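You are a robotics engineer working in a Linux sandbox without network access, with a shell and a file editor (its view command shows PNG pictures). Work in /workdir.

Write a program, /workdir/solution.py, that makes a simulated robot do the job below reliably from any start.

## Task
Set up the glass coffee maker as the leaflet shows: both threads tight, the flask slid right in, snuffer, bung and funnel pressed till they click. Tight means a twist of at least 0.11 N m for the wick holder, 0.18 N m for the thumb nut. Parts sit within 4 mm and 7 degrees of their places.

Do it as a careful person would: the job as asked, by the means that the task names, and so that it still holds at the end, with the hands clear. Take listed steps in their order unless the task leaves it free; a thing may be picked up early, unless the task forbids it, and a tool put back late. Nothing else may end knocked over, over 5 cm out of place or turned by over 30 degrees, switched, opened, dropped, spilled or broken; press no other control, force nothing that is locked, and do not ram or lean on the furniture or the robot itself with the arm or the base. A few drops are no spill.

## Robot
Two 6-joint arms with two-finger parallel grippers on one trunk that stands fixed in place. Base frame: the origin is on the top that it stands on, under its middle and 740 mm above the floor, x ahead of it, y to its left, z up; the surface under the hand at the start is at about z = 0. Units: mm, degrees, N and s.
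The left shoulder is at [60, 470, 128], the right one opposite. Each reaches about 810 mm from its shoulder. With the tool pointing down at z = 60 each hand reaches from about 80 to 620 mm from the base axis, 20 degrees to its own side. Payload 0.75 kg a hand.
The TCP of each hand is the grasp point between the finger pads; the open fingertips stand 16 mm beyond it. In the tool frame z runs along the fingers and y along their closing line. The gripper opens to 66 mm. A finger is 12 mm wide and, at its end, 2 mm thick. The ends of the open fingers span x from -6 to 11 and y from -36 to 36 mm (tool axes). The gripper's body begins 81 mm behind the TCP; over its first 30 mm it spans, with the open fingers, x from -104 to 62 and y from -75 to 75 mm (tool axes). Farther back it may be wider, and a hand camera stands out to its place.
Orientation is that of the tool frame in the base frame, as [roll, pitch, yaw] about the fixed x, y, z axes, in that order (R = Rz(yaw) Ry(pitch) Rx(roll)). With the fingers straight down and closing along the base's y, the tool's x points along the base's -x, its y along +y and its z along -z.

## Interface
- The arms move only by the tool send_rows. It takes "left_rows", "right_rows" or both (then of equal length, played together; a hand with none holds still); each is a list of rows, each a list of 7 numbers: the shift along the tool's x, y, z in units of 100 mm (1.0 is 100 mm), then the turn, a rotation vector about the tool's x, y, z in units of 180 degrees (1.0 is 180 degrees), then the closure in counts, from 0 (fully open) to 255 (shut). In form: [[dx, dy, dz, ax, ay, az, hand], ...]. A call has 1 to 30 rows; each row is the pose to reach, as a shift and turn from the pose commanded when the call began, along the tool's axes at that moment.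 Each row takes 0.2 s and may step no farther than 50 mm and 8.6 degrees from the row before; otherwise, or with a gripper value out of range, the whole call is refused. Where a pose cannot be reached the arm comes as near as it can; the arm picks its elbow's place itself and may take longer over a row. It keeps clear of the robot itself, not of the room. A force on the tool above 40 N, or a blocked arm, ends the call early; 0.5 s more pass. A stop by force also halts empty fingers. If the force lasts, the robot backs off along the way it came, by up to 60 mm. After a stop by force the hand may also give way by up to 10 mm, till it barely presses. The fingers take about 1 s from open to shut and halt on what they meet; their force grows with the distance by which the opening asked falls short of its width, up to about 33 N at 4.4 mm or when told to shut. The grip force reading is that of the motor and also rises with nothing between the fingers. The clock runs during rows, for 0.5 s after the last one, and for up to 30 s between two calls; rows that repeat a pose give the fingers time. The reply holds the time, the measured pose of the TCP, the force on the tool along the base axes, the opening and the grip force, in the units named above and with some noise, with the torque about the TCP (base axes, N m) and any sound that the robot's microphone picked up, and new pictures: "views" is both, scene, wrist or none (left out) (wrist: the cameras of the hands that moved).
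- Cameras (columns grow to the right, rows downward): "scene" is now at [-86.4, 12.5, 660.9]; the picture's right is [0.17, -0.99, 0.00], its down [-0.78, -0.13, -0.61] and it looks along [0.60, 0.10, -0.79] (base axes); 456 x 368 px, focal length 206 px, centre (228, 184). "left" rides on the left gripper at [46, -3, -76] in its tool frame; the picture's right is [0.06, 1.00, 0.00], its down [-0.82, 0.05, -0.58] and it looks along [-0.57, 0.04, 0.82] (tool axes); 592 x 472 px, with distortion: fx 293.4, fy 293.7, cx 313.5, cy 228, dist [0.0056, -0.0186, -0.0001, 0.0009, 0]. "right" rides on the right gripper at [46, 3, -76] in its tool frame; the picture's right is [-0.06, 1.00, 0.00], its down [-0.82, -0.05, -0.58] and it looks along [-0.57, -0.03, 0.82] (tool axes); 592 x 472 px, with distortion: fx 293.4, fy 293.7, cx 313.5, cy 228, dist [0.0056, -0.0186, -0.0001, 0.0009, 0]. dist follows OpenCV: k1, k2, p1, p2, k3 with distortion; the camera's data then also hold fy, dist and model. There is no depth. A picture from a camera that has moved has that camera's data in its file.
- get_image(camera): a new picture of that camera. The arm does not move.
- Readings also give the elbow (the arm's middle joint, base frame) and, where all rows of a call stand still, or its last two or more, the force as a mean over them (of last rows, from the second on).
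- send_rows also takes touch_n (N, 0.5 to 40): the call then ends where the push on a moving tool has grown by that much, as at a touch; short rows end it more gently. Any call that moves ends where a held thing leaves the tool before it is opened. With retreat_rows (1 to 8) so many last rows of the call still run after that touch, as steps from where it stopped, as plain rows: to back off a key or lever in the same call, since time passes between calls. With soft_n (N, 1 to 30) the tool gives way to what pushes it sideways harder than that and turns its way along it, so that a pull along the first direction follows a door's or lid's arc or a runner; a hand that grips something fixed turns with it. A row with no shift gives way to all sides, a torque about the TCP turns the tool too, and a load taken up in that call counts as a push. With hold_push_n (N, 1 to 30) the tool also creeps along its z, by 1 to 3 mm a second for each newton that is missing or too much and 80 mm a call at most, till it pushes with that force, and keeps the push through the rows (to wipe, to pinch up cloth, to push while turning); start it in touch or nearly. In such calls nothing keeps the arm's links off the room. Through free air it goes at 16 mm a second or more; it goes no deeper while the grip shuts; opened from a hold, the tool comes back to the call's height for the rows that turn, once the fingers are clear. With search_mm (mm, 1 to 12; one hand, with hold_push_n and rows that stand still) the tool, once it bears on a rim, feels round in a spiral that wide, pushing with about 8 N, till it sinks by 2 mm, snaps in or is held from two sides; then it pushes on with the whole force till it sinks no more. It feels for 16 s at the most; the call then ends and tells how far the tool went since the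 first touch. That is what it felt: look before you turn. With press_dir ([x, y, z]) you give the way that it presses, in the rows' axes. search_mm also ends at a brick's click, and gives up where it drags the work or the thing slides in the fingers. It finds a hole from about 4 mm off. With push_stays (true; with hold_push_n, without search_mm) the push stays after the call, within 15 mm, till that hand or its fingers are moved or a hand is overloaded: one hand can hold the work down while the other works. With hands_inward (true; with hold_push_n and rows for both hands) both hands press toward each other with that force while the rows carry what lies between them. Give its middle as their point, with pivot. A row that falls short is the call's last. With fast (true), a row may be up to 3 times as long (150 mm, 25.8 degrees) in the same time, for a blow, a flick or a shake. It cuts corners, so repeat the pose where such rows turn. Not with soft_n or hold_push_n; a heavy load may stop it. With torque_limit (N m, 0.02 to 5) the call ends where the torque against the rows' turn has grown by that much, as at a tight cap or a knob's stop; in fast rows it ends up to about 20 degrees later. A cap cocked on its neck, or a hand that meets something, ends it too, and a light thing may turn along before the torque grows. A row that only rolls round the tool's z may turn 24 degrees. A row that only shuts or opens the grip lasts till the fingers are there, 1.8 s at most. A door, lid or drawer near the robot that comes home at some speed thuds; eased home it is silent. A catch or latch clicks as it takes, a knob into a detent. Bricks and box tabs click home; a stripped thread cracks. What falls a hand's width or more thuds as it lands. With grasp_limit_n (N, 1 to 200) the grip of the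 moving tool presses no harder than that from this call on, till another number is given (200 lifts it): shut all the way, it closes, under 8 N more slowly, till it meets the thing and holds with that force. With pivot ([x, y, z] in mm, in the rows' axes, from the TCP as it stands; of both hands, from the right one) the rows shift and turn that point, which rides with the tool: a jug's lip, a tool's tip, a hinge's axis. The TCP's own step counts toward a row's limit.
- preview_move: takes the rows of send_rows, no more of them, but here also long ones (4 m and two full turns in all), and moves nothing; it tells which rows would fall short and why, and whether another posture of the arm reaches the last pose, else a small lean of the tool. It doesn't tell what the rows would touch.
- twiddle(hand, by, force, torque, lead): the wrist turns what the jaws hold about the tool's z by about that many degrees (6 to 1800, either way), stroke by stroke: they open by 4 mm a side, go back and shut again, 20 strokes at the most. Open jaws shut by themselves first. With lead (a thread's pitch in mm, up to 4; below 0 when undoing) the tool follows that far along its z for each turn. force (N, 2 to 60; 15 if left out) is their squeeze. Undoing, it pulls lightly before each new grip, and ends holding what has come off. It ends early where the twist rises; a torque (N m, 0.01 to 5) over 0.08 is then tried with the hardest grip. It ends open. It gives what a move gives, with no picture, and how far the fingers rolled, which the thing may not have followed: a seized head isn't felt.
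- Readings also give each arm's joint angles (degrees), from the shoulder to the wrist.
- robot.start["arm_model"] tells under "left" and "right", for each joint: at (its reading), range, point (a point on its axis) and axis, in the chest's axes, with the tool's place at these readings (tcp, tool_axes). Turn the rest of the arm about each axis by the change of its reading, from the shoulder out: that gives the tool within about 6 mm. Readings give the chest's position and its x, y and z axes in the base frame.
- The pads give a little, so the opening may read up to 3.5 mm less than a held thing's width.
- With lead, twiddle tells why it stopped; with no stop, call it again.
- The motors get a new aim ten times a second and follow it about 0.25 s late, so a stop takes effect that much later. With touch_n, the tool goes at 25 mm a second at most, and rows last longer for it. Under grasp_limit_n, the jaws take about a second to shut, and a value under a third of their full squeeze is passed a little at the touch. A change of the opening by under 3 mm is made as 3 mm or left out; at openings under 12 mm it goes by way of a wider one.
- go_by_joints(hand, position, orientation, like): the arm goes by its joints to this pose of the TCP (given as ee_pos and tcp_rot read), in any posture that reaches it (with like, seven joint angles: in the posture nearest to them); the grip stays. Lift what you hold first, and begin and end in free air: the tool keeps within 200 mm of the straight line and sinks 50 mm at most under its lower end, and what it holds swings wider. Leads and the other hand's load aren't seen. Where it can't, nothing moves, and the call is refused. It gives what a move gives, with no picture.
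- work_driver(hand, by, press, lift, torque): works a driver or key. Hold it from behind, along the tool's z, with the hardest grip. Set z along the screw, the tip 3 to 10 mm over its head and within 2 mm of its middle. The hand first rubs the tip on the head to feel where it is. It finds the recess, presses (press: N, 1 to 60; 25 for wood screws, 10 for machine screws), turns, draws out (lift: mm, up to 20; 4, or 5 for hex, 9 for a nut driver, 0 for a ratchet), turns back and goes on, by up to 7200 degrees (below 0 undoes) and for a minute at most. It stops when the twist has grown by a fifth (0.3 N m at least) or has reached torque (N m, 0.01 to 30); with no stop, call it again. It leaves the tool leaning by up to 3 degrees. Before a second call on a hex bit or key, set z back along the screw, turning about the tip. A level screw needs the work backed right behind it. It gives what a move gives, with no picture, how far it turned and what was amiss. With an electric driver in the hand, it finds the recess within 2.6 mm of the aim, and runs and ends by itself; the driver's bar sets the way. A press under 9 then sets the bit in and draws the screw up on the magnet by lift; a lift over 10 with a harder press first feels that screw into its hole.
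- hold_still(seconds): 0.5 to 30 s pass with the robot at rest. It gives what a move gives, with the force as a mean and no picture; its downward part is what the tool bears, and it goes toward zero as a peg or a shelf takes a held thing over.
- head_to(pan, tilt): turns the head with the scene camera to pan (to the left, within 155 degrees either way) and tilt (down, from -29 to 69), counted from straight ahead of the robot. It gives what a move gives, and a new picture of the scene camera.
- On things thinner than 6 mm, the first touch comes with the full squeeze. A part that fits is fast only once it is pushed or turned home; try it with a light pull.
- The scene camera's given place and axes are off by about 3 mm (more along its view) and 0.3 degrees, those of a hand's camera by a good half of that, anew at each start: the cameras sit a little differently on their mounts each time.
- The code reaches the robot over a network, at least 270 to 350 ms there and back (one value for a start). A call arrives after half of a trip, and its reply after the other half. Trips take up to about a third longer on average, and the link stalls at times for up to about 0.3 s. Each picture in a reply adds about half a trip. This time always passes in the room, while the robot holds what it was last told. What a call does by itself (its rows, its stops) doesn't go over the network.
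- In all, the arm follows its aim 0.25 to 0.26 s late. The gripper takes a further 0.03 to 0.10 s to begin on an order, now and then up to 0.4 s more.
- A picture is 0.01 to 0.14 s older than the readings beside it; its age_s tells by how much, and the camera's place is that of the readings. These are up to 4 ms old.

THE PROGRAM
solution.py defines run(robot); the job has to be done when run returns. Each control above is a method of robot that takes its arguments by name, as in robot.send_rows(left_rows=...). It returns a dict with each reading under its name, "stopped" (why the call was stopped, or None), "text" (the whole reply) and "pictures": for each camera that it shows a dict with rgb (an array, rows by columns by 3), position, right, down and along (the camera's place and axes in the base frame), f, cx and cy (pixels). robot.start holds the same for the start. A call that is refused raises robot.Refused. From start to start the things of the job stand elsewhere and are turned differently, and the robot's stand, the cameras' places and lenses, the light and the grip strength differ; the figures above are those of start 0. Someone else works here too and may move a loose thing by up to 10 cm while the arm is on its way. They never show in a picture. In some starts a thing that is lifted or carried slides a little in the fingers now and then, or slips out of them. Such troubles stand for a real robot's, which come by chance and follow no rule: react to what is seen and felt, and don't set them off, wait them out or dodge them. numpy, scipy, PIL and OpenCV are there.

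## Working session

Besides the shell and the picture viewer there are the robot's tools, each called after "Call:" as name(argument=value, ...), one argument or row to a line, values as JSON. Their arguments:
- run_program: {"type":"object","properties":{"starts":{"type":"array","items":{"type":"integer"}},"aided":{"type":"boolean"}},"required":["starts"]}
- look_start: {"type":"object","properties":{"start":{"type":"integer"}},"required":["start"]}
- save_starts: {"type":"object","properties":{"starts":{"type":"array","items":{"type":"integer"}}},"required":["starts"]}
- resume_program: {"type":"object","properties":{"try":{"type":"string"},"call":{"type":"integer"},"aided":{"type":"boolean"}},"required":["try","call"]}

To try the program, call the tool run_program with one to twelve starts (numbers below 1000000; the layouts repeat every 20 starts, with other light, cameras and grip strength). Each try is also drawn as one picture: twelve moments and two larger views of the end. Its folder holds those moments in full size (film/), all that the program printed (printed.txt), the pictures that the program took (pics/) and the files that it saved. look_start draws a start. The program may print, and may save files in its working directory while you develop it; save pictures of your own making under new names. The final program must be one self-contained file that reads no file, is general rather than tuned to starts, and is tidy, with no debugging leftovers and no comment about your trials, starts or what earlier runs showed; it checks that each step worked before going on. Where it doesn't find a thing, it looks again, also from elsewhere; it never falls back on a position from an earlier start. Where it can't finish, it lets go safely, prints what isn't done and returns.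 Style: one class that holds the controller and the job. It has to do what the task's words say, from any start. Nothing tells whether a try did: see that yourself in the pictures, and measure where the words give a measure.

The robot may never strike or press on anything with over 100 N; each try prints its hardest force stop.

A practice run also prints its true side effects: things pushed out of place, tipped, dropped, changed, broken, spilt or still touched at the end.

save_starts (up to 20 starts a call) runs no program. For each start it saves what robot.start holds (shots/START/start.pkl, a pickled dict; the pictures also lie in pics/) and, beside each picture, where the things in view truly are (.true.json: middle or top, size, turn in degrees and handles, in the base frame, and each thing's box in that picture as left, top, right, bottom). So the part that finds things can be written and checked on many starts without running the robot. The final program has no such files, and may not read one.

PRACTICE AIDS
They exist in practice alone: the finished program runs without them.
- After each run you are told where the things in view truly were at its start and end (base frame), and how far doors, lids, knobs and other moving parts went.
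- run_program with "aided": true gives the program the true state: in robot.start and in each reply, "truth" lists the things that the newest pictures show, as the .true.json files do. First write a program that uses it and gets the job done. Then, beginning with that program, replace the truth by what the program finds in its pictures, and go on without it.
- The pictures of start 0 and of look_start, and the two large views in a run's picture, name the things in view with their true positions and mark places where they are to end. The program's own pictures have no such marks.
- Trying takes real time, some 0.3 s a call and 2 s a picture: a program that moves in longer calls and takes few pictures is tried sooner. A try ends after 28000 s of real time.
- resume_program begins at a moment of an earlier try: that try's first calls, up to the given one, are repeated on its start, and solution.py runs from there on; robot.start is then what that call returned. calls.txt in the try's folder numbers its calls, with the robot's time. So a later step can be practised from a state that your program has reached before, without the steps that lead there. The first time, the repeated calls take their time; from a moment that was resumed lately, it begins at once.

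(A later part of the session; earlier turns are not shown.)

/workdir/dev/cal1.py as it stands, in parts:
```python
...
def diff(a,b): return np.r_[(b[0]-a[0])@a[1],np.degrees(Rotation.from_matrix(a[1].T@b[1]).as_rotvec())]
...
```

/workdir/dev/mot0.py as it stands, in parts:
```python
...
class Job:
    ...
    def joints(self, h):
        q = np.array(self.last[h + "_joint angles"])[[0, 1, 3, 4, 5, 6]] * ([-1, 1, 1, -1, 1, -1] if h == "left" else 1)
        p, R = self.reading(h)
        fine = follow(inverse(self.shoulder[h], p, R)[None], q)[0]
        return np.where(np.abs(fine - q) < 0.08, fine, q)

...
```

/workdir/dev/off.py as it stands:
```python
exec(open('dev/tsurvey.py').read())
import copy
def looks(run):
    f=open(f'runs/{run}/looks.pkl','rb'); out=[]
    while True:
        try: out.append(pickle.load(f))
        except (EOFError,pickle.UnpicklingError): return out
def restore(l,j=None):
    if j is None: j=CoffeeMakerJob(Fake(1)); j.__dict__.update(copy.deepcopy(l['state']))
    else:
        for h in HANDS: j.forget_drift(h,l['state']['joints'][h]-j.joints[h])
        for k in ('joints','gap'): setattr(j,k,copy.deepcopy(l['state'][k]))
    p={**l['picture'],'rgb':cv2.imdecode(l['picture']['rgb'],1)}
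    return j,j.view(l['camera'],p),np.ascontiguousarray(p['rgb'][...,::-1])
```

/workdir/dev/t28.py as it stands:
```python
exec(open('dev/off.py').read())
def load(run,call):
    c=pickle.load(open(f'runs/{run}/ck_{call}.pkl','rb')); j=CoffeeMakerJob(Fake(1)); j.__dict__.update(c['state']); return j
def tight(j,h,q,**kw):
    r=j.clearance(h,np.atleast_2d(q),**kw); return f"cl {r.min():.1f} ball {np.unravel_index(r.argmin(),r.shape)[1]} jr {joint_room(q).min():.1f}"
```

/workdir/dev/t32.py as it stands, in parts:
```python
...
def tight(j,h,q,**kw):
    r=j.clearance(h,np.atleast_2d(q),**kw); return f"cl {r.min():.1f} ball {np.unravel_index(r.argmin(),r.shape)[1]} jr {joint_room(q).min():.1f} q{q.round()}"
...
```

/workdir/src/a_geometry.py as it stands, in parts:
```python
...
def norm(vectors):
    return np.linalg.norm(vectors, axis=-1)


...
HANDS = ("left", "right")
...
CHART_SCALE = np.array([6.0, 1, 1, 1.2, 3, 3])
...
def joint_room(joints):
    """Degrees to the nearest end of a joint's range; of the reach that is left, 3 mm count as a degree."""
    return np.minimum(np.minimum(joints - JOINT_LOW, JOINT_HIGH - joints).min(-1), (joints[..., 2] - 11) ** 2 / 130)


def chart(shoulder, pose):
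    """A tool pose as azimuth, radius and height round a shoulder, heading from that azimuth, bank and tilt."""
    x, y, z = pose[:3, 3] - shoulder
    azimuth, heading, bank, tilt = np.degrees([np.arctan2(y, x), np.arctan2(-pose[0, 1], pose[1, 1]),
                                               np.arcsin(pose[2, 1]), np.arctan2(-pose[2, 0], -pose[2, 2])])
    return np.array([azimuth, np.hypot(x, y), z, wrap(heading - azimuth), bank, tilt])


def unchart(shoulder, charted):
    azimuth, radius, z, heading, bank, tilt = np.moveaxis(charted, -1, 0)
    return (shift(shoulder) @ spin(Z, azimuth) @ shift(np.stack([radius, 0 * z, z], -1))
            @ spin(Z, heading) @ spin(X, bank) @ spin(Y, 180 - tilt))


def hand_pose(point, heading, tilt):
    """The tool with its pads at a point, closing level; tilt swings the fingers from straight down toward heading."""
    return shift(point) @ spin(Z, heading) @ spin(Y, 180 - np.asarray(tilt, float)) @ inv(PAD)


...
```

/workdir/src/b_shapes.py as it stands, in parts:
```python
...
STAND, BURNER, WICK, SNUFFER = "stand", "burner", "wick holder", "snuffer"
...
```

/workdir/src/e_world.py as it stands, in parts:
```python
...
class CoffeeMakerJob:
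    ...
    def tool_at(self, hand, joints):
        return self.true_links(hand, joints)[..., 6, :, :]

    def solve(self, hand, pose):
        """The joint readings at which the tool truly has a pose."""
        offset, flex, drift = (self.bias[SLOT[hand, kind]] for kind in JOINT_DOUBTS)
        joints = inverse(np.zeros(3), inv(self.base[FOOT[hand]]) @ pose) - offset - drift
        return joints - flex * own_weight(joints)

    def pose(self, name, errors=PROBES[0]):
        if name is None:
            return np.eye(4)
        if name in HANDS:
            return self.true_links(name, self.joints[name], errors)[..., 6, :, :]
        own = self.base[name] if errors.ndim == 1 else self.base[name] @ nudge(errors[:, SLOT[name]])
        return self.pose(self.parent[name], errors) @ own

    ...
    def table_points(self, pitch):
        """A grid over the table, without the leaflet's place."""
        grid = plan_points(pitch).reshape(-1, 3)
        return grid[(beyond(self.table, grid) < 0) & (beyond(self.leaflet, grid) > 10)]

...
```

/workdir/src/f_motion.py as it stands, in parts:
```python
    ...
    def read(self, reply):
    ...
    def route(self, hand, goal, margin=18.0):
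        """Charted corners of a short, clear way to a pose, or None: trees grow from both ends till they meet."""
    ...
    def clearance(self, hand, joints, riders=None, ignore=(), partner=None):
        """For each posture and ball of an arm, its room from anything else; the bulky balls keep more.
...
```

Call:
run_program(
  starts=[0,2,3,4,7,10,12,13,14,15,16,17],
  aided=true,
)

```text
start 0: the program ran to its end; ended at 89 s after 62 calls; force stops 0; side effects: none; picture: runs/050_start0/film.png
truly, at the start (base frame, mm): coffee maker stand middle [453.0, 55.0, 104.0], turned 81.0 degrees; spirit burner middle [502.0, -86.0, 18.0], turned 71.0 degrees; flask bracket middle [481.0, -243.0, 10.0], turned 75.0 degrees; coffee flask middle [527.0, 266.0, 63.0], turned 58.0 degrees; filter rod middle [384.0, 361.0, 75.0], turned 69.0 degrees; funnel lid middle [590.0, 402.0, 17.0], turned 74.0 degrees; wick holder middle [579.0, -5.0, 14.0], turned 120.0 degrees; snuffer cap middle [588.0, -217.0, 9.0], turned 84.0 degrees; thumb nut middle [452.0, -352.0, 12.0], turned 68.0 degrees; rubber bung middle [569.0, 77.0, 12.0], turned 67.0 degrees; glass funnel middle [355.0, 286.0, 127.0], turned 69.0 degrees; leaflet middle [174.0, -92.0, 133.0], turned 92.0 degrees; funnel holder middle [362.0, 315.0, 65.0], turned 69.0 degrees
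truly, at the end (base frame, mm): coffee maker stand middle [453.0, 55.0, 104.0], turned 81.0 degrees; spirit burner middle [502.0, -86.0, 18.0], turned 71.0 degrees; flask bracket middle [481.0, -243.0, 10.0], turned 75.0 degrees; coffee flask middle [527.0, 266.0, 63.0], turned 58.0 degrees; filter rod middle [384.0, 361.0, 75.0], turned 69.0 degrees; funnel lid middle [590.0, 402.0, 17.0], turned 74.0 degrees; wick holder middle [579.0, -5.0, 14.0], turned 120.0 degrees; snuffer cap middle [588.0, -217.0, 9.0], turned 84.0 degrees; thumb nut middle [452.0, -352.0, 12.0], turned 68.0 degrees; rubber bung middle [569.0, 77.0, 12.0], turned 67.0 degrees; glass funnel middle [355.0, 286.0, 127.0], turned 69.0 degrees; leaflet middle [174.0, -92.0, 133.0], turned 92.0 degrees; funnel holder middle [362.0, 315.0, 65.0], turned 69.0 degrees
survey (scene): the right arm was stopped: out of reach
survey (scene): the right arm was stopped: out of reach
survey (scene): the right arm was stopped: out of reach
survey (scene): the right arm was stopped: out of reach
survey (scene): the right arm was stopped: out of reach
survey (scene): the right arm was stopped: out of reach
survey (scene): the right arm was stopped: out of reach
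survey (scene): the right arm was stopped: out of reach
survey (scene): the right arm was stopped: out of reach
survey (scene): the right arm was stopped: out of reach
retire (left): the right arm was stopped: out of reach
retire (left): the right arm was stopped: out of reach
retire (left): the right arm was stopped: out of reach
retire (left): the right arm was stopped: out of reach
retire (left): the right arm was stopped: out of reach
retire (left): the right arm was stopped: out of reach
retire (left): the right arm was stopped: out of reach
retire (left): the right arm was stopped: out of reach
retire (left): the right arm was stopped: out of reach
retire (left): the right arm was stopped: out of reach
retire (right): the right arm was stopped: out of reach
retire (right): the right arm was stopped: out of reach
retire (right): the right arm was stopped: out of reach
retire (right): the right arm was stopped: out of reach
retire (right): the right arm was stopped: out of reach
retire (right): the right arm was stopped: out of reach
retire (right): the right arm was stopped: out of reach
retire (right): the right arm was stopped: out of reach
retire (right): the right arm was stopped: out of reach
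retire (right): the right arm was stopped: out of reach
Not done: survey (scene), calibrate (stand), seek (funnel holder), seek (flask), install (burner), install (wick holder), screw (wick holder), install (snuffer), install (bracket), install (thumb nut), screw (thumb nut), install (flask), push_in (flask), install (bung), install (funnel), install (filter rod), install (lid), retire (left), retire (right)
end t88 wall 33 cpu 1

start 2: the program ran to its end; ended at 1568 s after 763 calls; force stops 0; side effects: none; picture: runs/050_start2/film.png
truly, at the start (base frame, mm): coffee maker stand middle [163.0, -26.0, 104.0], turned 71.0 degrees; spirit burner middle [317.0, -198.0, 18.0], turned 99.0 degrees; flask bracket middle [112.0, -303.0, 10.0], turned 91.0 degrees; coffee flask middle [317.0, 217.0, 63.0], turned 73.0 degrees; filter rod middle [150.0, 244.0, 75.0], turned 61.0 degrees; funnel lid middle [323.0, 324.0, 17.0], turned 84.0 degrees; wick holder middle [244.0, -193.0, 14.0], turned 100.0 degrees; snuffer cap middle [251.0, -255.0, 9.0], turned 113.0 degrees; thumb nut middle [290.0, -336.0, 12.0], turned 70.0 degrees; rubber bung middle [328.0, 118.0, 12.0], turned 89.0 degrees; glass funnel middle [111.0, 174.0, 127.0], turned 61.0 degrees; funnel holder middle [122.0, 202.0, 65.0], turned 61.0 degrees
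truly, at the end (base frame, mm): coffee maker stand middle [163.0, -27.0, 104.0], turned 71.0 degrees; spirit burner middle [169.0, -13.0, 24.0], turned 61.0 degrees; flask bracket middle [160.0, -38.0, 186.0], turned 70.0 degrees; coffee flask middle [168.0, -14.0, 139.0], turned 84.0 degrees; filter rod middle [168.0, -14.0, 249.0], turned 99.0 degrees; funnel lid middle [168.0, -15.0, 328.0], turned 124.0 degrees; thumb nut middle [144.0, -81.0, 207.0], turned -27.0 degrees; rubber bung middle [168.0, -14.0, 201.0], turned 68.0 degrees; glass funnel middle [168.0, -14.0, 209.0], turned 131.0 degrees
burn@13 wick@61 screw@103 snuf@182 [243] install (bracket): the bracket slipped out of the fingers
brac@228 thum@297 screw@340 flas@477 bung@535 funn@582 filt@667 lid@723 The coffee maker is set up.
end t1568 wall 1505 cpu 217

start 3: the program ran to its end; ended at 1744 s after 770 calls; force stops 0; side effects: none; picture: runs/050_start3/film.png
truly, at the start (base frame, mm): coffee maker stand middle [216.0, -45.0, 104.0], turned 115.0 degrees; spirit burner middle [346.0, -193.0, 18.0], turned 116.0 degrees; flask bracket middle [227.0, -281.0, 10.0], turned 87.0 degrees; coffee flask middle [287.0, 195.0, 63.0], turned 103.0 degrees; filter rod middle [69.0, 225.0, 75.0], turned 109.0 degrees; funnel lid middle [219.0, 372.0, 17.0], turned 122.0 degrees; wick holder middle [356.0, -92.0, 14.0], turned 65.0 degrees; snuffer cap middle [292.0, -339.0, 9.0], turned 91.0 degrees; thumb nut middle [304.0, -394.0, 12.0], turned 92.0 degrees; rubber bung middle [348.0, 106.0, 12.0], turned 98.0 degrees; glass funnel middle [96.0, 150.0, 127.0], turned 109.0 degrees
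truly, at the end (base frame, mm): coffee maker stand middle [217.0, -47.0, 104.0], turned 114.0 degrees; spirit burner middle [211.0, -32.0, 24.0], turned 145.0 degrees; flask bracket middle [221.0, -57.0, 186.0], turned 113.0 degrees; coffee flask middle [212.0, -33.0, 139.0], turned 53.0 degrees; filter rod middle [79.0, 223.0, 75.0], turned 105.0 degrees; funnel lid middle [219.0, 372.0, 17.0], turned 122.0 degrees; wick holder middle [211.0, -32.0, 46.0], turned -43.0 degrees; snuffer cap middle [211.0, -32.0, 57.0], turned 163.0 degrees; thumb nut middle [239.0, -99.0, 207.0], turned -113.0 degrees; rubber bung middle [212.0, -33.0, 201.0], turned 123.0 degrees; glass funnel middle [99.0, 146.0, 127.0], turned 102.0 degrees
burn@13 wick@54 screw@96 [184] install (snuffer): the snuffer is not where it was
snuf@173 brac@240 thum@294 screw@336 flas@478 bung@612 push_in@665 [691] install (funnel): the funnel slipped out of the fingers
[700] install (funnel): the funnel is not where it was
[708] install (funnel): the funnel is not where it was
[732] install (funnel): the fingers missed the funnel
[741] install (funnel): the funnel is not where it was
[748] install (funnel): the funnel is not where it was
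[752] install (funnel): the funnel is not where it was
[758] install (funnel): the funnel is not where it was
[762] install (funnel): the funnel is not where it was
[768] install (funnel): the funnel is not where it was
funn@675 Not done: install (funnel), push_in (flask), install (filter rod), install (lid)
end t1744 wall 1534 cpu 217

start 4: the program ran to its end; ended at 1882 s after 919 calls; force stops 0; side effects: none; picture: runs/050_start4/film.png
truly, at the start (base frame, mm): coffee maker stand middle [412.0, 68.0, 104.0], turned 62.0 degrees; spirit burner middle [567.0, -149.0, 18.0], turned 89.0 degrees; flask bracket middle [436.0, -238.0, 10.0], turned 120.0 degrees; coffee flask middle [514.0, 257.0, 63.0], turned 84.0 degrees; filter rod middle [343.0, 386.0, 75.0], turned 125.0 degrees; funnel lid middle [530.0, 401.0, 17.0], turned 78.0 degrees; wick holder middle [582.0, -57.0, 14.0], turned 112.0 degrees; snuffer cap middle [577.0, -209.0, 9.0], turned 105.0 degrees; thumb nut middle [442.0, -370.0, 12.0], turned 84.0 degrees; rubber bung middle [586.0, 172.0, 12.0], turned 92.0 degrees; glass funnel middle [389.0, 320.0, 127.0], turned 125.0 degrees; leaflet middle [194.0, 19.0, 133.0], turned 87.0 degrees; funnel holder middle [369.0, 342.0, 65.0], turned 125.0 degrees
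truly, at the end (base frame, mm): coffee maker stand middle [412.0, 63.0, 104.0], turned 60.0 degrees; spirit burner middle [420.0, 77.0, 24.0], turned 82.0 degrees; flask bracket middle [407.0, 54.0, 186.0], turned 59.0 degrees; coffee flask middle [420.0, 76.0, 139.0], turned 94.0 degrees; filter rod middle [421.0, 75.0, 249.0], turned 146.0 degrees; funnel lid middle [421.0, 75.0, 328.0], turned 108.0 degrees; wick holder middle [420.0, 77.0, 46.0], turned 135.0 degrees; thumb nut middle [383.0, 14.0, 207.0], turned -8.0 degrees; rubber bung middle [420.0, 76.0, 201.0], turned 29.0 degrees; glass funnel middle [420.0, 76.0, 209.0], turned 60.0 degrees; funnel holder middle [369.0, 342.0, 65.0], turned 125.0 degrees
[41] install (burner): the burner has been put down for another grasp
burn@15 wick@84 screw@127 snuf@207 brac@256 thum@309 screw@355 flas@616 bung@671 funn@720 filt@786 lid@842 The coffee maker is set up.
end t1881 wall 1801 cpu 256

start 7: the program ran to its end; ended at 318 s after 104 calls; force stops 0; side effects: none; picture: runs/050_start7/film.png
truly, at the start (base frame, mm): coffee maker stand middle [148.0, 30.0, 104.0], turned 95.0 degrees; spirit burner middle [302.0, -220.0, 18.0], turned 62.0 degrees; flask bracket middle [97.0, -297.0, 10.0], turned 108.0 degrees; coffee flask middle [292.0, 222.0, 63.0], turned 105.0 degrees; filter rod middle [102.0, 282.0, 75.0], turned 120.0 degrees; funnel lid middle [291.0, 359.0, 17.0], turned 95.0 degrees; wick holder middle [372.0, 19.0, 14.0], turned 65.0 degrees; snuffer cap middle [387.0, -231.0, 9.0], turned 76.0 degrees; thumb nut middle [307.0, -339.0, 12.0], turned 99.0 degrees; rubber bung middle [308.0, 27.0, 12.0], turned 69.0 degrees; glass funnel middle [142.0, 212.0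, 127.0], turned 120.0 degrees; funnel holder middle [124.0, 236.0, 65.0], turned 120.0 degrees
truly, at the end (base frame, mm): coffee maker stand middle [208.0, 21.0, 104.0], turned 92.0 degrees; spirit burner middle [208.0, 37.0, 24.0], turned -111.0 degrees; flask bracket middle [97.0, -297.0, 10.0], turned 108.0 degrees; coffee flask middle [292.0, 222.0, 63.0], turned 105.0 degrees; filter rod middle [102.0, 282.0, 75.0], turned 120.0 degrees; funnel lid middle [291.0, 359.0, 17.0], turned 95.0 degrees; wick holder middle [273.0, 25.0, 14.0], turned -150.0 degrees; snuffer cap middle [387.0, -231.0, 9.0], turned 76.0 degrees; thumb nut middle [307.0, -339.0, 12.0], turned 99.0 degrees; rubber bung middle [310.0, 27.0, 12.0], turned 71.0 degrees; glass funnel middle [142.0, 212.0, 127.0], turned 120.0 degrees
burn@15 [81] install (wick holder): the wick holder slipped out of the fingers
[103] install (wick holder): no clear way for the left arm
[103] install (wick holder): no clear way for the left arm
[103] install (wick holder): no clear way for the left arm
[103] install (wick holder): no clear way for the left arm
[103] install (wick holder): no clear way for the left arm
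[103] install (wick holder): no clear way for the left arm
[103] install (wick holder): no clear way for the left arm
[103] install (wick holder): no clear way for the left arm
[103] install (wick holder): no clear way for the left arm
wick@58 Not done: install (wick holder), screw (wick holder), install (snuffer), install (bracket), install (thumb nut), screw (thumb nut), install (flask), push_in (flask), install (bung), install (funnel), install (filter rod), install (lid)
end t317 wall 329 cpu 73

start 10: the program ran to its end; ended at 2029 s after 1081 calls; force stops 0; side effects: none; picture: runs/050_start10/film.png
truly, at the start (base frame, mm): coffee maker stand middle [422.0, 31.0, 104.0], turned 109.0 degrees; spirit burner middle [575.0, -164.0, 18.0], turned 100.0 degrees; flask bracket middle [359.0, -173.0, 10.0], turned 100.0 degrees; coffee flask middle [534.0, 243.0, 63.0], turned 93.0 degrees; filter rod middle [394.0, 312.0, 75.0], turned 112.0 degrees; funnel lid middle [479.0, 431.0, 17.0], turned 93.0 degrees; wick holder middle [603.0, 41.0, 14.0], turned 86.0 degrees; snuffer cap middle [590.0, -272.0, 9.0], turned 119.0 degrees; thumb nut middle [496.0, -313.0, 12.0], turned 55.0 degrees; rubber bung middle [575.0, 129.0, 12.0], turned 112.0 degrees; glass funnel middle [424.0, 237.0, 127.0], turned 112.0 degrees; leaflet middle [198.0, 154.0, 133.0], turned 92.0 degrees; funnel holder middle [409.0, 264.0, 65.0], turned 112.0 degrees
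truly, at the end (base frame, mm): coffee maker stand middle [421.0, 28.0, 104.0], turned 106.0 degrees; spirit burner middle [417.0, 43.0, 24.0], turned 39.0 degrees; flask bracket middle [424.0, 17.0, 186.0], turned 105.0 degrees; coffee flask middle [417.0, 41.0, 139.0], turned 130.0 degrees; filter rod middle [416.0, 41.0, 249.0], turned 132.0 degrees; funnel lid middle [417.0, 41.0, 328.0], turned 120.0 degrees; wick holder middle [417.0, 43.0, 46.0], turned 99.0 degrees; thumb nut middle [436.0, -27.0, 207.0], turned 129.0 degrees; rubber bung middle [417.0, 41.0, 201.0], turned 117.0 degrees; glass funnel middle [417.0, 41.0, 209.0], turned 45.0 degrees; funnel holder middle [412.0, 267.0, 65.0], turned 115.0 degrees
[33] install (burner): the burner and its place do not show together
burn@15 wick@56 screw@98 snuf@356 brac@405 thum@454 screw@495 flas@813 bung@875 funn@917 filt@990 lid@1041 The coffee maker is set up.
end t2029 wall 1902 cpu 300

start 12: the program ran to its end; ended at 1577 s after 759 calls; force stops 0; side effects: none; picture: runs/050_start12/film.png
truly, at the start (base frame, mm): coffee maker stand middle [192.0, -45.0, 104.0], turned 84.0 degrees; spirit burner middle [332.0, -189.0, 18.0], turned 120.0 degrees; flask bracket middle [133.0, -276.0, 10.0], turned 105.0 degrees; coffee flask middle [349.0, 192.0, 63.0], turned 82.0 degrees; filter rod middle [177.0, 205.0, 75.0], turned 53.0 degrees; funnel lid middle [307.0, 334.0, 17.0], turned 59.0 degrees; wick holder middle [228.0, -232.0, 14.0], turned 117.0 degrees; snuffer cap middle [218.0, -187.0, 9.0], turned 90.0 degrees; thumb nut middle [277.0, -396.0, 12.0], turned 102.0 degrees; rubber bung middle [288.0, 92.0, 12.0], turned 60.0 degrees; glass funnel middle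 [129.0, 141.0, 127.0], turned 53.0 degrees
truly, at the end (base frame, mm): coffee maker stand middle [191.0, -46.0, 104.0], turned 84.0 degrees; spirit burner middle [193.0, -30.0, 24.0], turned -138.0 degrees; flask bracket middle [191.0, -57.0, 186.0], turned 82.0 degrees; coffee flask middle [194.0, -32.0, 139.0], turned -6.0 degrees; filter rod middle [195.0, -33.0, 249.0], turned 112.0 degrees; funnel lid middle [195.0, -33.0, 328.0], turned 90.0 degrees; wick holder middle [193.0, -30.0, 47.0], turned -133.0 degrees; thumb nut middle [185.0, -102.0, 207.0], turned 12.0 degrees; rubber bung middle [194.0, -32.0, 201.0], turned 101.0 degrees; glass funnel middle [194.0, -32.0, 209.0], turned 120.0 degrees
burn@13 wick@53 screw@95 snuf@180 brac@223 thum@278 screw@318 flas@462 bung@525 funn@570 filt@664 lid@720 The coffee maker is set up.
end t1577 wall 1482 cpu 206

start 13: the program ran to its end; ended at 1621 s after 716 calls; force stops 0; side effects: none; picture: runs/050_start13/film.png
truly, at the start (base frame, mm): coffee maker stand middle [145.0, 32.0, 104.0], turned 71.0 degrees; spirit burner middle [251.0, -133.0, 18.0], turned 102.0 degrees; flask bracket middle [239.0, -300.0, 10.0], turned 64.0 degrees; coffee flask middle [186.0, 222.0, 63.0], turned 79.0 degrees; filter rod middle [39.0, 309.0, 75.0], turned 78.0 degrees; funnel lid middle [305.0, 333.0, 17.0], turned 93.0 degrees; wick holder middle [361.0, -90.0, 14.0], turned 128.0 degrees; snuffer cap middle [346.0, -184.0, 9.0], turned 110.0 degrees; thumb nut middle [186.0, -432.0, 12.0], turned 98.0 degrees; rubber bung middle [281.0, 133.0, 12.0], turned 72.0 degrees; glass funnel middle [22.0, 231.0, 127.0], turned 78.0 degrees; funnel holder middle [24.0, 261.0, 65.0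], turned 78.0 degrees
truly, at the end (base frame, mm): coffee maker stand middle [145.0, 31.0, 104.0], turned 72.0 degrees; spirit burner middle [150.0, 44.0, 24.0], turned 45.0 degrees; flask bracket middle [142.0, 20.0, 186.0], turned 71.0 degrees; coffee flask middle [149.0, 45.0, 139.0], turned -169.0 degrees; filter rod middle [149.0, 45.0, 249.0], turned 12.0 degrees; funnel lid middle [149.0, 45.0, 328.0], turned -56.0 degrees; thumb nut middle [127.0, -23.0, 207.0], turned -53.0 degrees; rubber bung middle [149.0, 45.0, 201.0], turned 166.0 degrees; glass funnel middle [149.0, 45.0, 209.0], turned -149.0 degrees
burn@15 wick@53 screw@93 snuf@150 brac@195 thum@252 screw@300 flas@442 bung@501 funn@546 filt@617 lid@673 The coffee maker is set up.
end t1621 wall 1603 cpu 215

start 14: the program ran to its end; ended at 1576 s after 739 calls; force stops 0; side effects: none; picture: runs/050_start14/film.png
truly, at the start (base frame, mm): coffee maker stand middle [212.0, 1.0, 104.0], turned 69.0 degrees; spirit burner middle [279.0, -258.0, 18.0], turned 83.0 degrees; flask bracket middle [201.0, -305.0, 10.0], turned 92.0 degrees; coffee flask middle [238.0, 160.0, 63.0], turned 97.0 degrees; filter rod middle [17.0, 233.0, 75.0], turned 109.0 degrees; funnel lid middle [270.0, 288.0, 17.0], turned 60.0 degrees; wick holder middle [217.0, -180.0, 14.0], turned 73.0 degrees; snuffer cap middle [286.0, -169.0, 9.0], turned 69.0 degrees; thumb nut middle [303.0, -349.0, 12.0], turned 79.0 degrees; rubber bung middle [356.0, 39.0, 12.0], turned 88.0 degrees; glass funnel middle [43.0, 157.0, 127.0], turned 109.0 degrees
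truly, at the end (base frame, mm): coffee maker stand middle [212.0, 1.0, 104.0], turned 69.0 degrees; spirit burner middle [218.0, 14.0, 24.0], turned 89.0 degrees; flask bracket middle [208.0, -10.0, 186.0], turned 69.0 degrees; coffee flask middle [216.0, 15.0, 139.0], turned 166.0 degrees; filter rod middle [216.0, 15.0, 249.0], turned 75.0 degrees; funnel lid middle [216.0, 16.0, 328.0], turned 126.0 degrees; thumb nut middle [191.0, -52.0, 207.0], turned -122.0 degrees; rubber bung middle [216.0, 15.0, 201.0], turned 121.0 degrees; glass funnel middle [216.0, 15.0, 209.0], turned -142.0 degrees
[16] install (burner): the burner is not where it was
[20] install (burner): the burner is not where it was
[24] install (burner): the burner is not where it was
[28] install (burner): the burner is not where it was
[32] install (burner): the burner is not where it was
burn@11 [78] install (wick holder): the wick holder is not where it was
wick@74 screw@120 snuf@198 brac@242 thum@293 screw@338 flas@471 bung@529 funn@576 filt@643 lid@699 The coffee maker is set up.
end t1576 wall 1530 cpu 214

start 15: the program ran to its end; ended at 1639 s after 808 calls; force stops 0; side effects: none; picture: runs/050_start15/film.png
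truly, at the start (base frame, mm): coffee maker stand middle [125.0, -93.0, 104.0], turned 94.0 degrees; spirit burner middle [265.0, -264.0, 18.0], turned 73.0 degrees; flask bracket middle [126.0, -290.0, 10.0], turned 78.0 degrees; coffee flask middle [137.0, 58.0, 63.0], turned 94.0 degrees; filter rod middle [41.0, 259.0, 75.0], turned 101.0 degrees; funnel lid middle [250.0, 297.0, 17.0], turned 61.0 degrees; wick holder middle [273.0, -193.0, 14.0], turned 126.0 degrees; snuffer cap middle [286.0, -353.0, 9.0], turned 97.0 degrees; thumb nut middle [256.0, -441.0, 12.0], turned 123.0 degrees; rubber bung middle [295.0, -24.0, 12.0], turned 127.0 degrees; glass funnel middle [56.0, 180.0, 127.0], turned 101.0 degrees
truly, at the end (base frame, mm): coffee maker stand middle [81.0, -153.0, 104.0], turned 100.0 degrees; spirit burner middle [78.0, -138.0, 24.0], turned 126.0 degrees; flask bracket middle [83.0, -164.0, 186.0], turned 100.0 degrees; coffee flask middle [79.0, -140.0, 139.0], turned 12.0 degrees; filter rod middle [79.0, -140.0, 249.0], turned 41.0 degrees; funnel lid middle [79.0, -139.0, 328.0], turned 87.0 degrees; wick holder middle [78.0, -138.0, 46.0], turned 174.0 degrees; snuffer cap middle [78.0, -138.0, 56.0], turned 129.0 degrees; thumb nut middle [91.0, -210.0, 207.0], turned 141.0 degrees; rubber bung middle [79.0, -140.0, 201.0], turned 29.0 degrees; glass funnel middle [79.0, -140.0, 209.0], turned 30.0 degrees
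burn@11 wick@58 screw@101 snuf@232 brac@281 thum@335 screw@376 flas@515 bung@574 funn@622 filt@698 lid@755 The coffee maker is set up.
end t1639 wall 1514 cpu 202

start 16: the program ran to its end; ended at 1604 s after 758 calls; force stops 0; side effects: none; picture: runs/050_start16/film.png
truly, at the start (base frame, mm): coffee maker stand middle [205.0, -32.0, 104.0], turned 96.0 degrees; spirit burner middle [303.0, -201.0, 18.0], turned 97.0 degrees; flask bracket middle [194.0, -228.0, 10.0], turned 59.0 degrees; coffee flask middle [234.0, 165.0, 63.0], turned 91.0 degrees; filter rod middle [100.0, 320.0, 75.0], turned 71.0 degrees; funnel lid middle [276.0, 276.0, 17.0], turned 119.0 degrees; wick holder middle [354.0, -16.0, 14.0], turned 115.0 degrees; snuffer cap middle [283.0, -264.0, 9.0], turned 99.0 degrees; thumb nut middle [387.0, -332.0, 12.0], turned 91.0 degrees; rubber bung middle [359.0, 143.0, 12.0], turned 73.0 degrees; glass funnel middle [74.0, 244.0, 127.0], turned 71.0 degrees; funnel holder middle [80.0, 274.0, 65.0], turned 71.0 degrees
truly, at the end (base frame, mm): coffee maker stand middle [205.0, -33.0, 104.0], turned 96.0 degrees; spirit burner middle [203.0, -18.0, 24.0], turned 172.0 degrees; flask bracket middle [206.0, -44.0, 186.0], turned 96.0 degrees; coffee flask middle [204.0, -19.0, 139.0], turned -163.0 degrees; filter rod middle [203.0, -18.0, 249.0], turned 156.0 degrees; funnel lid middle [204.0, -19.0, 328.0], turned 0.0 degrees; wick holder middle [203.0, -18.0, 46.0], turned -10.0 degrees; thumb nut middle [211.0, -89.0, 207.0], turned -145.0 degrees; rubber bung middle [204.0, -19.0, 201.0], turned 91.0 degrees; glass funnel middle [204.0, -19.0, 209.0], turned 157.0 degrees
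burn@15 wick@55 screw@100 snuf@176 brac@222 thum@274 screw@316 flas@461 bung@518 funn@565 filt@662 lid@718 The coffee maker is set up.
end t1604 wall 1480 cpu 173

start 17: the program ran to its end; ended at 1646 s after 769 calls; force stops 0; side effects: none; picture: runs/050_start17/film.png
truly, at the start (base frame, mm): coffee maker stand middle [205.0, -12.0, 104.0], turned -130.0 degrees; spirit burner middle [-26.0, 125.0, 18.0], turned -89.0 degrees; flask bracket middle [151.0, 172.0, 10.0], turned -62.0 degrees; coffee flask middle [112.0, -210.0, 63.0], turned -106.0 degrees; filter rod middle [278.0, -371.0, 75.0], turned -123.0 degrees; funnel lid middle [9.0, -322.0, 17.0], turned -107.0 degrees; wick holder middle [44.0, 101.0, 14.0], turned -114.0 degrees; snuffer cap middle [15.0, 208.0, 9.0], turned -71.0 degrees; thumb nut middle [110.0, 301.0, 12.0], turned -63.0 degrees; rubber bung middle [49.0, -94.0, 12.0], turned -108.0 degrees; glass funnel middle [321.0, -304.0, 127.0], turned -123.0 degrees; leaflet middle [499.0, 55.0, 133.0], turned -98.0 degrees; funnel holder middle [308.0, -331.0, 65.0], turned -123.0 degrees
truly, at the end (base frame, mm): coffee maker stand middle [206.0, -10.0, 104.0], turned -129.0 degrees; spirit burner middle [196.0, -23.0, 24.0], turned -59.0 degrees; flask bracket middle [213.0, -1.0, 186.0], turned -129.0 degrees; coffee flask middle [197.0, -21.0, 139.0], turned 4.0 degrees; filter rod middle [196.0, -21.0, 249.0], turned -117.0 degrees; funnel lid middle [197.0, -20.0, 328.0], turned -15.0 degrees; thumb nut middle [241.0, 34.0, 207.0], turned -35.0 degrees; rubber bung middle [197.0, -21.0, 201.0], turned 144.0 degrees; glass funnel middle [197.0, -21.0, 209.0], turned -11.0 degrees; leaflet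 middle [499.0, 55.0, 133.0], turned -98.0 degrees
burn@13 wick@54 screw@93 snuf@179 brac@229 thum@281 screw@334 flas@483 bung@545 funn@593 filt@666 [729] install (lid): the right arm was stopped: out of reach
lid@724 [769] retire (right): no clear way for the right arm
[769] retire (right): no clear way for the right arm
[769] retire (right): no clear way for the right arm
[769] retire (right): no clear way for the right arm
[769] retire (right): no clear way for the right arm
[769] retire (right): no clear way for the right arm
[769] retire (right): no clear way for the right arm
[769] retire (right): no clear way for the right arm
[769] retire (right): no clear way for the right arm
[769] retire (right): no clear way for the right arm
Not done: retire (right)
end t1646 wall 1533 cpu 237
```

```bash
cd /workdir && head -30 runs/050_start0/log.txt | cut -c1-330; echo; W=260 ./lg 050_start17 722 732; tail -25 runs/050_start17/log.txt | cut -c1-200
```

```text
1 t2 withdraw/press l n4 p[258.1 131.4 297.3] F[ 0.5  0.2 -0.9] T[-0.02 -0.01 -0.03] g66.0
2 t4 withdraw/glide/drive l n9 p[257.8 131.9 331.2] F[-2.4  3.4 -3.4] T[-0.06 -0.03 -0.01] g66.0
3 t6 withdraw/press r n4 p[277.9 -76.1 296.2] F[-1.4 -4.  -2.1] T[ 0.03 -0.02  0.04] g66.0
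4 t8 withdraw/glide/drive r n9 p[277.5 -76.1 320.8] F[-4.1 -7.2 -4.9] T[ 0.08 -0.06 -0.02] g66.0 
   ~ right hand out of reach, approached as far as the arm can: row 5 (row 5: joint 5 at its end (1 is at the shoulder); short by 6.0 mm and 0.0 degrees)
5 t9 withdraw/press r n4 p[277.5 -76.  320.9] F[-3.1 -5.7 -4.6] T[ 0.02 -0.08  0.01] g66.0
6 t10 withdraw/glide/drive r n9 p[277.6 -75.9 321. ] F[-3.  -5.8 -4.5] T[ 0.03 -0.05 -0.02] g66.0 
   ~ right hand out of reach, approached as far as the arm can: row 1 (row 1: joint 5 at its end (1 is at the shoulder); short by 3.0 mm and 0.0 degrees)
7 t12 withdraw/press r n4 p[277.6 -75.9 321.1] F[-3.1 -4.4 -4.2] T[ 0.02 -0.06  0.02] g66.0
8 t13 withdraw/glide/drive r n9 p[277.6 -75.8 321.1] F[-3.4 -5.  -3.7] T[-0.01 -0.06 -0.01] g66.0 
   ~ right hand out of reach, approached as far as the arm can: row 1 (row 1: joint 5 at its end (1 is at the shoulder); short by 3.0 mm and 0.0 degrees)
9 t15 withdraw/press r n4 p[277.7 -75.8 321.2] F[-1.9 -4.8 -3.1] T[-0.01 -0.06 -0.03] g66.0
10 t16 withdraw/glide/drive r n9 p[276.9 -77.3 321. ] F[1.5 3.9 1.8] T[-0.08  0.01 -0.06] g66.0 
   ~ right hand out of reach, approached as far as the arm can: row 2 (row 2: joint 5 at its end (1 is at the shoulder); short by 10.0 mm and 0.0 degrees)
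11 t18 withdraw/press r n4 p[276.9 -77.4 321.3] F[2.1 5.  1.7] T[-0.06  0.02 -0.04] g66.0
12 t19 withdraw/glide/drive r n9 p[276.9 -77.5 321.5] F[2.2 5.  1.5] T[-0.02  0.   -0.06] g66.0 
   ~ right hand out of reach, approached as far as the arm can: row 1 (row 1: joint 5 at its end (1 is at the shoulder); short by 3.0 mm and 0.0 degrees)
13 t20 withdraw/press r n4 p[276.7 -77.5 321.8] F[1.6 3.5 2. ] T[-0.09 -0.01 -0.04] g66.0
14 t22 withdraw/glide/drive r n9 p[276.7 -77.6 321.9] F[2.1 4.  2.8] T[-0.09  0.   -0.04] g66.0 
   ~ right hand out of reach, approached as far as the arm can: row 1 (row 1: joint 5 at its end (1 is at the shoulder); short by 3.0 mm and 0.0 degrees)
15 t23 withdraw/press r n4 p[276.9 -77.7 322.2] F[-1.3 -0.9 -2.1] T[-0.01 -0.06 -0.03] g66.0
16 t24 withdraw/glide/drive r n9 p[276.9 -77.7 322.4] F[-0.9 -0.8 -2. ] T[ 0.02 -0.05 -0.05] g66.0 
   ~ right hand out of reach, approached as far as the arm can: row 1 (row 1: joint 5 at its end (1 is at the shoulder); short by 3.0 mm and 0.0 degrees)
17 t26 withdraw/press r n4 p[276.9 -77.8 322.7] F[ 0.  -0.9 -1.7] T[ 0.01 -0.06  0.  ] g66.0
18 t27 withdraw/glide/drive r n9 p[275.  -81.9 330.2] F[2.6 3.8 1.6] T[0.06 0.   0.  ] g66.0 
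   ~ right hand out of reach, approached as far as the arm can: row 2 (row 2: joint 5 at its end (1 is at the shoulder); short by 11.0 mm and 0.0 degrees)
19 t29 withdraw/press r n4 p[275.  -82.1 330.3] F[3.5 5.2 3.3] T[0.06 0.03 0.  ] g66.0
20 t30 withdraw/glide/drive r n9 p[275.  -82.2 330.4] F[2.6 4.9 3.4] T[ 0.01 -0.01  0.02] g66.0 
   ~ right hand out of reach, approached as far as the arm can: row 1 (row 1: joint 5 at its end (1 is at the shoulder); short by 4.0 mm and 0.0 degrees)
21 t32 withdraw/press r n4 p[274.9 -82.3 330.6] F[3.  5.  2.6] T[0.03 0.03 0.  ] g66.0

722 LOOK 131 right <module>/install
 funnel ok n344 fit0.52 ev21 chi0 d297 mv[-0.1 -0.5 0.3 -0.2 -0.1 -0. ] err[ 3.9 -0.3 0.2] tilt 0.4/0
 filter rod ok n200 fit0.69 ev16 chi2 d216 mv[-0.4 1.9 -0.5 1. -0. -0. ] err[ 4.4 0.6 -0.2] tilt 0.5/0
 bracket ok n99 fit0.46 ev12 chi2 d260 mv[ 3.1 0.6 4.2 -0.4 -0. 0.4] err[4.9 0.3 0.7] tilt 0.5/0 yaw 1.1
 thumb nut ok n104 fit0.58 ev9 chi1 d253 mv[ 1.6 0.4 -1.8 0.3 0.4 0.3] err[4.6 1.5 0.6] tilt 0.3/0
723 LOOK 132 left <module>/install
 funnel ok n374 fit0.60 ev19 chi1 d301 mv[-1. 0.7 0.2 0.2 0.2 -0. ] err[3.6 0.2 0.1] tilt 0.1/0
 filter rod ok n146 fit0.64 ev13 chi4 d228 mv[ 2. -1.4 -0.7 -0.3 -0.2 -0.1] err[ 4.5 -0. 0. ] tilt 0.5/0
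 funnel holderok n155 fit0.55 ev11 chi2 d581 mv[ 0.6 0.4 -1.2 -0.5 -0.1 -0.4] err[ 6.5 1.6 -0.1] tilt 0.4/0 yaw 0.9
 misfit filter rod [-0.18 0.34 0.28] lean 0.4 doubt 0.65
724 t1547 install/park l n30 p[388.3 411.8 403.8] F[ 3.1 -1.1 3.2] T[ 0.02 0.02 -0.07] g65.7
 went left chart[-10. 330. 280. 0. 0. 20.] cost 0 cpu 0.2
=== push_in flask call 724 t1547 wall 1402 cpu 185
 misfit flask [-0.27 -0.95 -0.48] lean 0.5 doubt 1.12
=== install lid call 724 t1547 wall 1402 cpu 185
725 t1548 install/pick/go_over/grip r n1 p[196.7 -45. 346.1] F[0.2 0.6 0.8] T[-0.05 0.02 0. ] g44.6
726 t1555 install/pick/go_over r n30 p[ 1.3 -327.9 106.3] F[0.2 0.9 2.3] T[-0.04 -0.03 0.06] g44.6
727 t1557 install/pick/go_over r n3 p[ 1.1 -327.8 106.1] F[-1.9 1.5 -0.6] T[-0.04 0.06 -0.02] g44.6
 went right chart[ 114. 166. -26. -128. -0. 30.] cost 19 cpu 0.2
728 LOOK 133 right install/pick/confirm
 funnel holderok n294 fit0.59 ev30 chi9 d427 mv[-0.3 3.1 0.6 -0.4 0.5 -0.7] err[ 6.7 1.6 -0.1] tilt 0.4/0 yaw 0.9
 lid ok n190 fit0.86 ev34 chi2 d177 mv[-0.5 -0.3 1.2 -0.1 -0.3 0. ] err[ 5.9 -1.8 -0.1] tilt 0.1/0
729 t1560 install/pick/glide r n10 p[ 14.7 -331. 66.3] F[-1.2 0.3 2.1] T[-0.08 -0.03 -0.01] g44.6 
 ~ right hand out of reach, approached as far as the arm can: row 6 (row 6: the arm would meet the robot's body; short by 4.0 mm and 0.0 degrees)
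!!! the right arm was stopped: out of reach ['step', 'install', 'pick', 'glide', 'drive']
=== install lid call 729 t1560 wall 1408 cpu 186
730 t1567 install/pick/go_over r n30 p[ 5. -317.7 107.9] F[-0.5 0.9 2.3] T[-0.08 -0.06 -0.04] g44.6
731 t1569 install/pick/go_over r n6 p[ 7.4 -318.4 102.8] F[-1.2 1.5 -0.5] T[-0.05 -0.04 0.04] g44.6
 went right chart[110. 173. -26. 22. 0. -30.] cost 22 cpu 0.1
732 LOOK 134 right install/pick/confirm
 lid ok n168 fit0.97 ev50 chi1 d188 mv[ 0.6 0.6 1. 0.1 -0.1 0. ] err[ 5.9 -1.7 -0.1] tilt 0.1/0
769 t1646 install/park/drive l n26 p[343.7 298.9 406.2] F[ 2.8 -2.3  2.1] T[0.05 0.05 0.04] g65.7
      went left chart[-30. 330. 280.   0.   0.  20.] cost 2 cpu 0.0
=== push_in flask call 769 t1646 wall 1496 cpu 203
      misfit flask [-2.9  -1.44 -0.49] lean 0.4 doubt 1.91
=== retire left call 769 t1646 wall 1496 cpu 203
=== retire right call 769 t1646 wall 1496 cpu 203
!!! no clear way for the right arm ['step', 'retire', 'park', 'go_to_best', 'go_to_best']
=== retire right call 769 t1646 wall 1502 cpu 207
!!! no clear way for the right arm ['step', 'retire', 'park', 'go_to_best', 'go_to_best']
=== retire right call 769 t1646 wall 1507 cpu 212
!!! no clear way for the right arm ['step', 'retire', 'park', 'go_to_best', 'go_to_best']
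=== retire right call 769 t1646 wall 1511 cpu 215
!!! no clear way for the right arm ['step', 'retire', 'park', 'go_to_best', 'go_to_best']
=== retire right call 769 t1646 wall 1514 cpu 218
!!! no clear way for the right arm ['step', 'retire', 'park', 'go_to_best', 'go_to_best']
=== retire right call 769 t1646 wall 1517 cpu 222
!!! no clear way for the right arm ['step', 'retire', 'park', 'go_to_best', 'go_to_best']
=== retire right call 769 t1646 wall 1520 cpu 225
!!! no clear way for the right arm ['step', 'retire', 'park', 'go_to_best', 'go_to_best']
=== retire right call 769 t1646 wall 1524 cpu 228
!!! no clear way for the right arm ['step', 'retire', 'park', 'go_to_best', 'go_to_best']
=== retire right call 769 t1646 wall 1527 cpu 231
!!! no clear way for the right arm ['step', 'retire', 'park', 'go_to_best', 'go_to_best']
=== retire right call 769 t1646 wall 1530 cpu 234
!!! no clear way for the right arm ['step', 'retire', 'park', 'go_to_best', 'go_to_best']
```

```bash
cd /workdir && cat dev/t32.py; cat > dev/t37.py <<'P'
exec(open('dev/t28.py').read())
j=load('050_start17',769); h='right'; s=j.shoulder[h]
print(chart(s,j.pose(h)).round(), j.joints[h].round(), tight(j,h,j.joints[h]), j.sides)
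for az in (10,30):
    for r in (330,400):
        P=unchart(s,np.array((az,r,280,0,0,20.))); print(P[:3,3].round(), tight(j,h,j.solve(h,P)))
c=chart(s,j.pose(h))
for d in ([0,0,30,0,0,0],[0,0,60,0,0,0],[0,-40,0,0,0,0],[0,-40,40,0,0,0],[-10,0,0,0,0,0],[-10,0,30,0,0,0],[-20,0,30,0,0,0],[-30,0,30,0,0,0],[-40,-50,30,0,0,0]):
    q=j.solve(h,unchart(s,c+d)); print(d,q.round(),tight(j,h,q))
print(j.leaflet.round(2))
P
python3 dev/t37.py
```

```text
exec(open('dev/t11.py').read().split("if __name__")[0])
def tight(j,h,q,**kw):
    r=j.clearance(h,np.atleast_2d(q),**kw); return f"cl {r.min():.1f} ball {np.unravel_index(r.argmin(),r.shape)[1]} jr {joint_room(q).min():.1f} q{q.round()}"
old=Mock.route
def route(s,h,g,*a):
    w=old(s,h,g,*a)
    if w is None: print('  noroute',h,sys._getframe(3).f_code.co_name,chart(s.shoulder[h],s.pose(h)).round(),tight(s,h,s.joints[h]),'->',chart(s.shoulder[h],g).round(),tight(s,h,s.solve(h,g)))
    return w
Mock.route=route
r,j=setup(int(sys.argv[1]))
for n in list(STEPS)[:int(sys.argv[2])]:
    j.cur=n; j.out=[]; j.mode='put'; j.persist(j.install,n); print(n,j.out)
    if n in THREADS: j.mode='screw'; j.persist(j.screw,n)
[ 73. 461. 252. 151.   0. -32.] [  80.    9.   54.  -16.   93. -148.] cl 21.7 ball 60 jr 14.1 [-660.  560.]
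[ 385. -413.  408.] cl 128.0 ball 19 jr 16.6
[ 454. -401.  408.] cl 120.7 ball 19 jr 10.5
[ 346. -305.  408.] cl 128.0 ball 19 jr 16.6
[ 406. -270.  408.] cl 120.7 ball 19 jr 10.5
[0, 0, 30, 0, 0, 0] [  80.   14.   40.  -17.  102. -151.] cl 76.7 ball 28 jr 6.3
[0, 0, 60, 0, 0, 0] [  80.   26.   12.  -18.  117. -157.] cl 48.4 ball 28 jr -2.4
[0, -40, 0, 0, 0, 0] [  80.    0.   66.  -17.   91. -147.] cl 38.9 ball 68 jr 23.0
[0, -40, 40, 0, 0, 0] [  80.    5.   50.  -17.  101. -150.] cl 80.6 ball 28 jr 11.9
[-10, 0, 0, 0, 0, 0] [  70.    9.   54.  -16.   93. -148.] cl 96.0 ball 28 jr 14.0
[-10, 0, 30, 0, 0, 0] [  70.   14.   39.  -17.  102. -151.] cl 76.5 ball 28 jr 6.2
[-20, 0, 30, 0, 0, 0] [  60.   15.   39.  -17.  102. -151.] cl 76.4 ball 28 jr 6.1
[-30, 0, 30, 0, 0, 0] [  50.   15.   39.  -17.  102. -151.] cl 76.3 ball 28 jr 6.0
[-40, -50, 30, 0, 0, 0] [  41.    2.   57.  -17.   98. -149.] cl 87.9 ball 28 jr 16.4
[[   0.      1.      0.    365.  ]
 [  -0.25    0.97    0.    169.18]
 [  -0.37    0.93    0.    101.92]
 [  -0.71    0.71   -0.   -106.67]
 [  -0.97    0.24   -0.   -346.53]
 [  -0.99    0.15   -0.   -378.16]
 [  -0.99    0.13   -0.   -379.88]
 [  -1.      0.     -0.   -370.  ]
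 [  -0.45   -0.89   -0.    -34.72]
 [  -0.22   -0.97    0.     63.59]
 [  -0.14   -0.99    0.    126.67]
 [   0.     -1.      0.    235.  ]
 [   1.      0.      0.    795.  ]
 [   0.      0.      1.    280.  ]]
```

```bash
cd /workdir && cat > dev/t38.py <<'P'
exec(open('dev/t28.py').read())
rng=np.random.default_rng(1); fails=0; n=0; t0=time.time(); L=[]
for run in ('050_start17','050_start4','050_start10','050_start13','050_start15'):
    call=max(int(f.split('_')[-1][:-4]) for f in glob.glob(f'runs/{run}/ck_*.pkl')); j=load(run,call)
    for h in HANDS: j.joints[h]=j.solve(h,unchart(j.shoulder[h],np.array((-10*np.sign(j.shoulder[h][1]),330,280,0,0,20.)))); j.gap[h]=50
    park=dict(j.joints)
    for h in HANDS:
        def sample():
            while 1:
                c=j.pose(STAND)[:3,3]; p=c+[*rng.normal(size=2)*90,rng.uniform(20,400)] if rng.random()<.7 else j.table_points(20)[rng.integers(len(j.table_points(20)))]+[0,0,60]
                P=hand_pose(p,rng.uniform(-180,180),rng.uniform(-45,70)); q=j.solve(h,P)
                if joint_room(q)>4 and j.clearance(h,q[None]).min()>8: return q
        for k in range(14):
            a,b=sample(),sample() if k%2 else park[h]
            j.joints[h]=a; w=j.route(h,j.tool_at(h,b)); n+=1
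            if w is None: fails+=1; print(run,h,chart(j.shoulder[h],j.tool_at(h,a)).round(),chart(j.shoulder[h],j.tool_at(h,b)).round())
            else: L.append(norm(np.diff(w,axis=0)*CHART_SCALE).sum())
        j.joints[h]=park[h]
print(fails,n,round(time.time()-t0),np.mean(L).round())
j=load('050_start17',769); h='right'; print([j.route(h,unchart(j.shoulder[h],np.array((10,330,280,0,0,20.)))) is not None for _ in range(5)])
P
python3 dev/t38.py
```

```text
050_start17 left [ -77.  425.  276. -118.   -0.  -35.] [-10. 330. 280.   0.  -0.  20.]
050_start4 left [-26. 582. -86. -97.  -0. -14.] [-65. 654. 131.  16.  -0.  48.]
050_start10 left [-120.  492.  -62.   89.   -0.   36.] [-12. 306. -61. -67.   0.  30.]
050_start10 left [-16. 417. -61. -59.   0. -28.] [ 138.  224.  -64. -132.    0.   59.]
050_start13 left [159. 258. -60.   1.   0. -13.] [-63. 426. 144. -28.  -0.  53.]
050_start13 right [-169.  325.  -63.   66.   -0.   52.] [ 10. 330. 280.   0.   0.  20.]
050_start13 right [175. 395. -64.  27.  -0.  64.] [ 32. 358. -61. -15.   0. -25.]
050_start15 left [-163.  440.  -60.   81.    0.  -12.] [-84. 469. 121. -20.  -0.  38.]
050_start15 right [104. 297. 217. -64.  -0.  62.] [ 68. 251.  92.  61.   0.  64.]
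9 140 52 469.0
[False, False, False, False, False]
```

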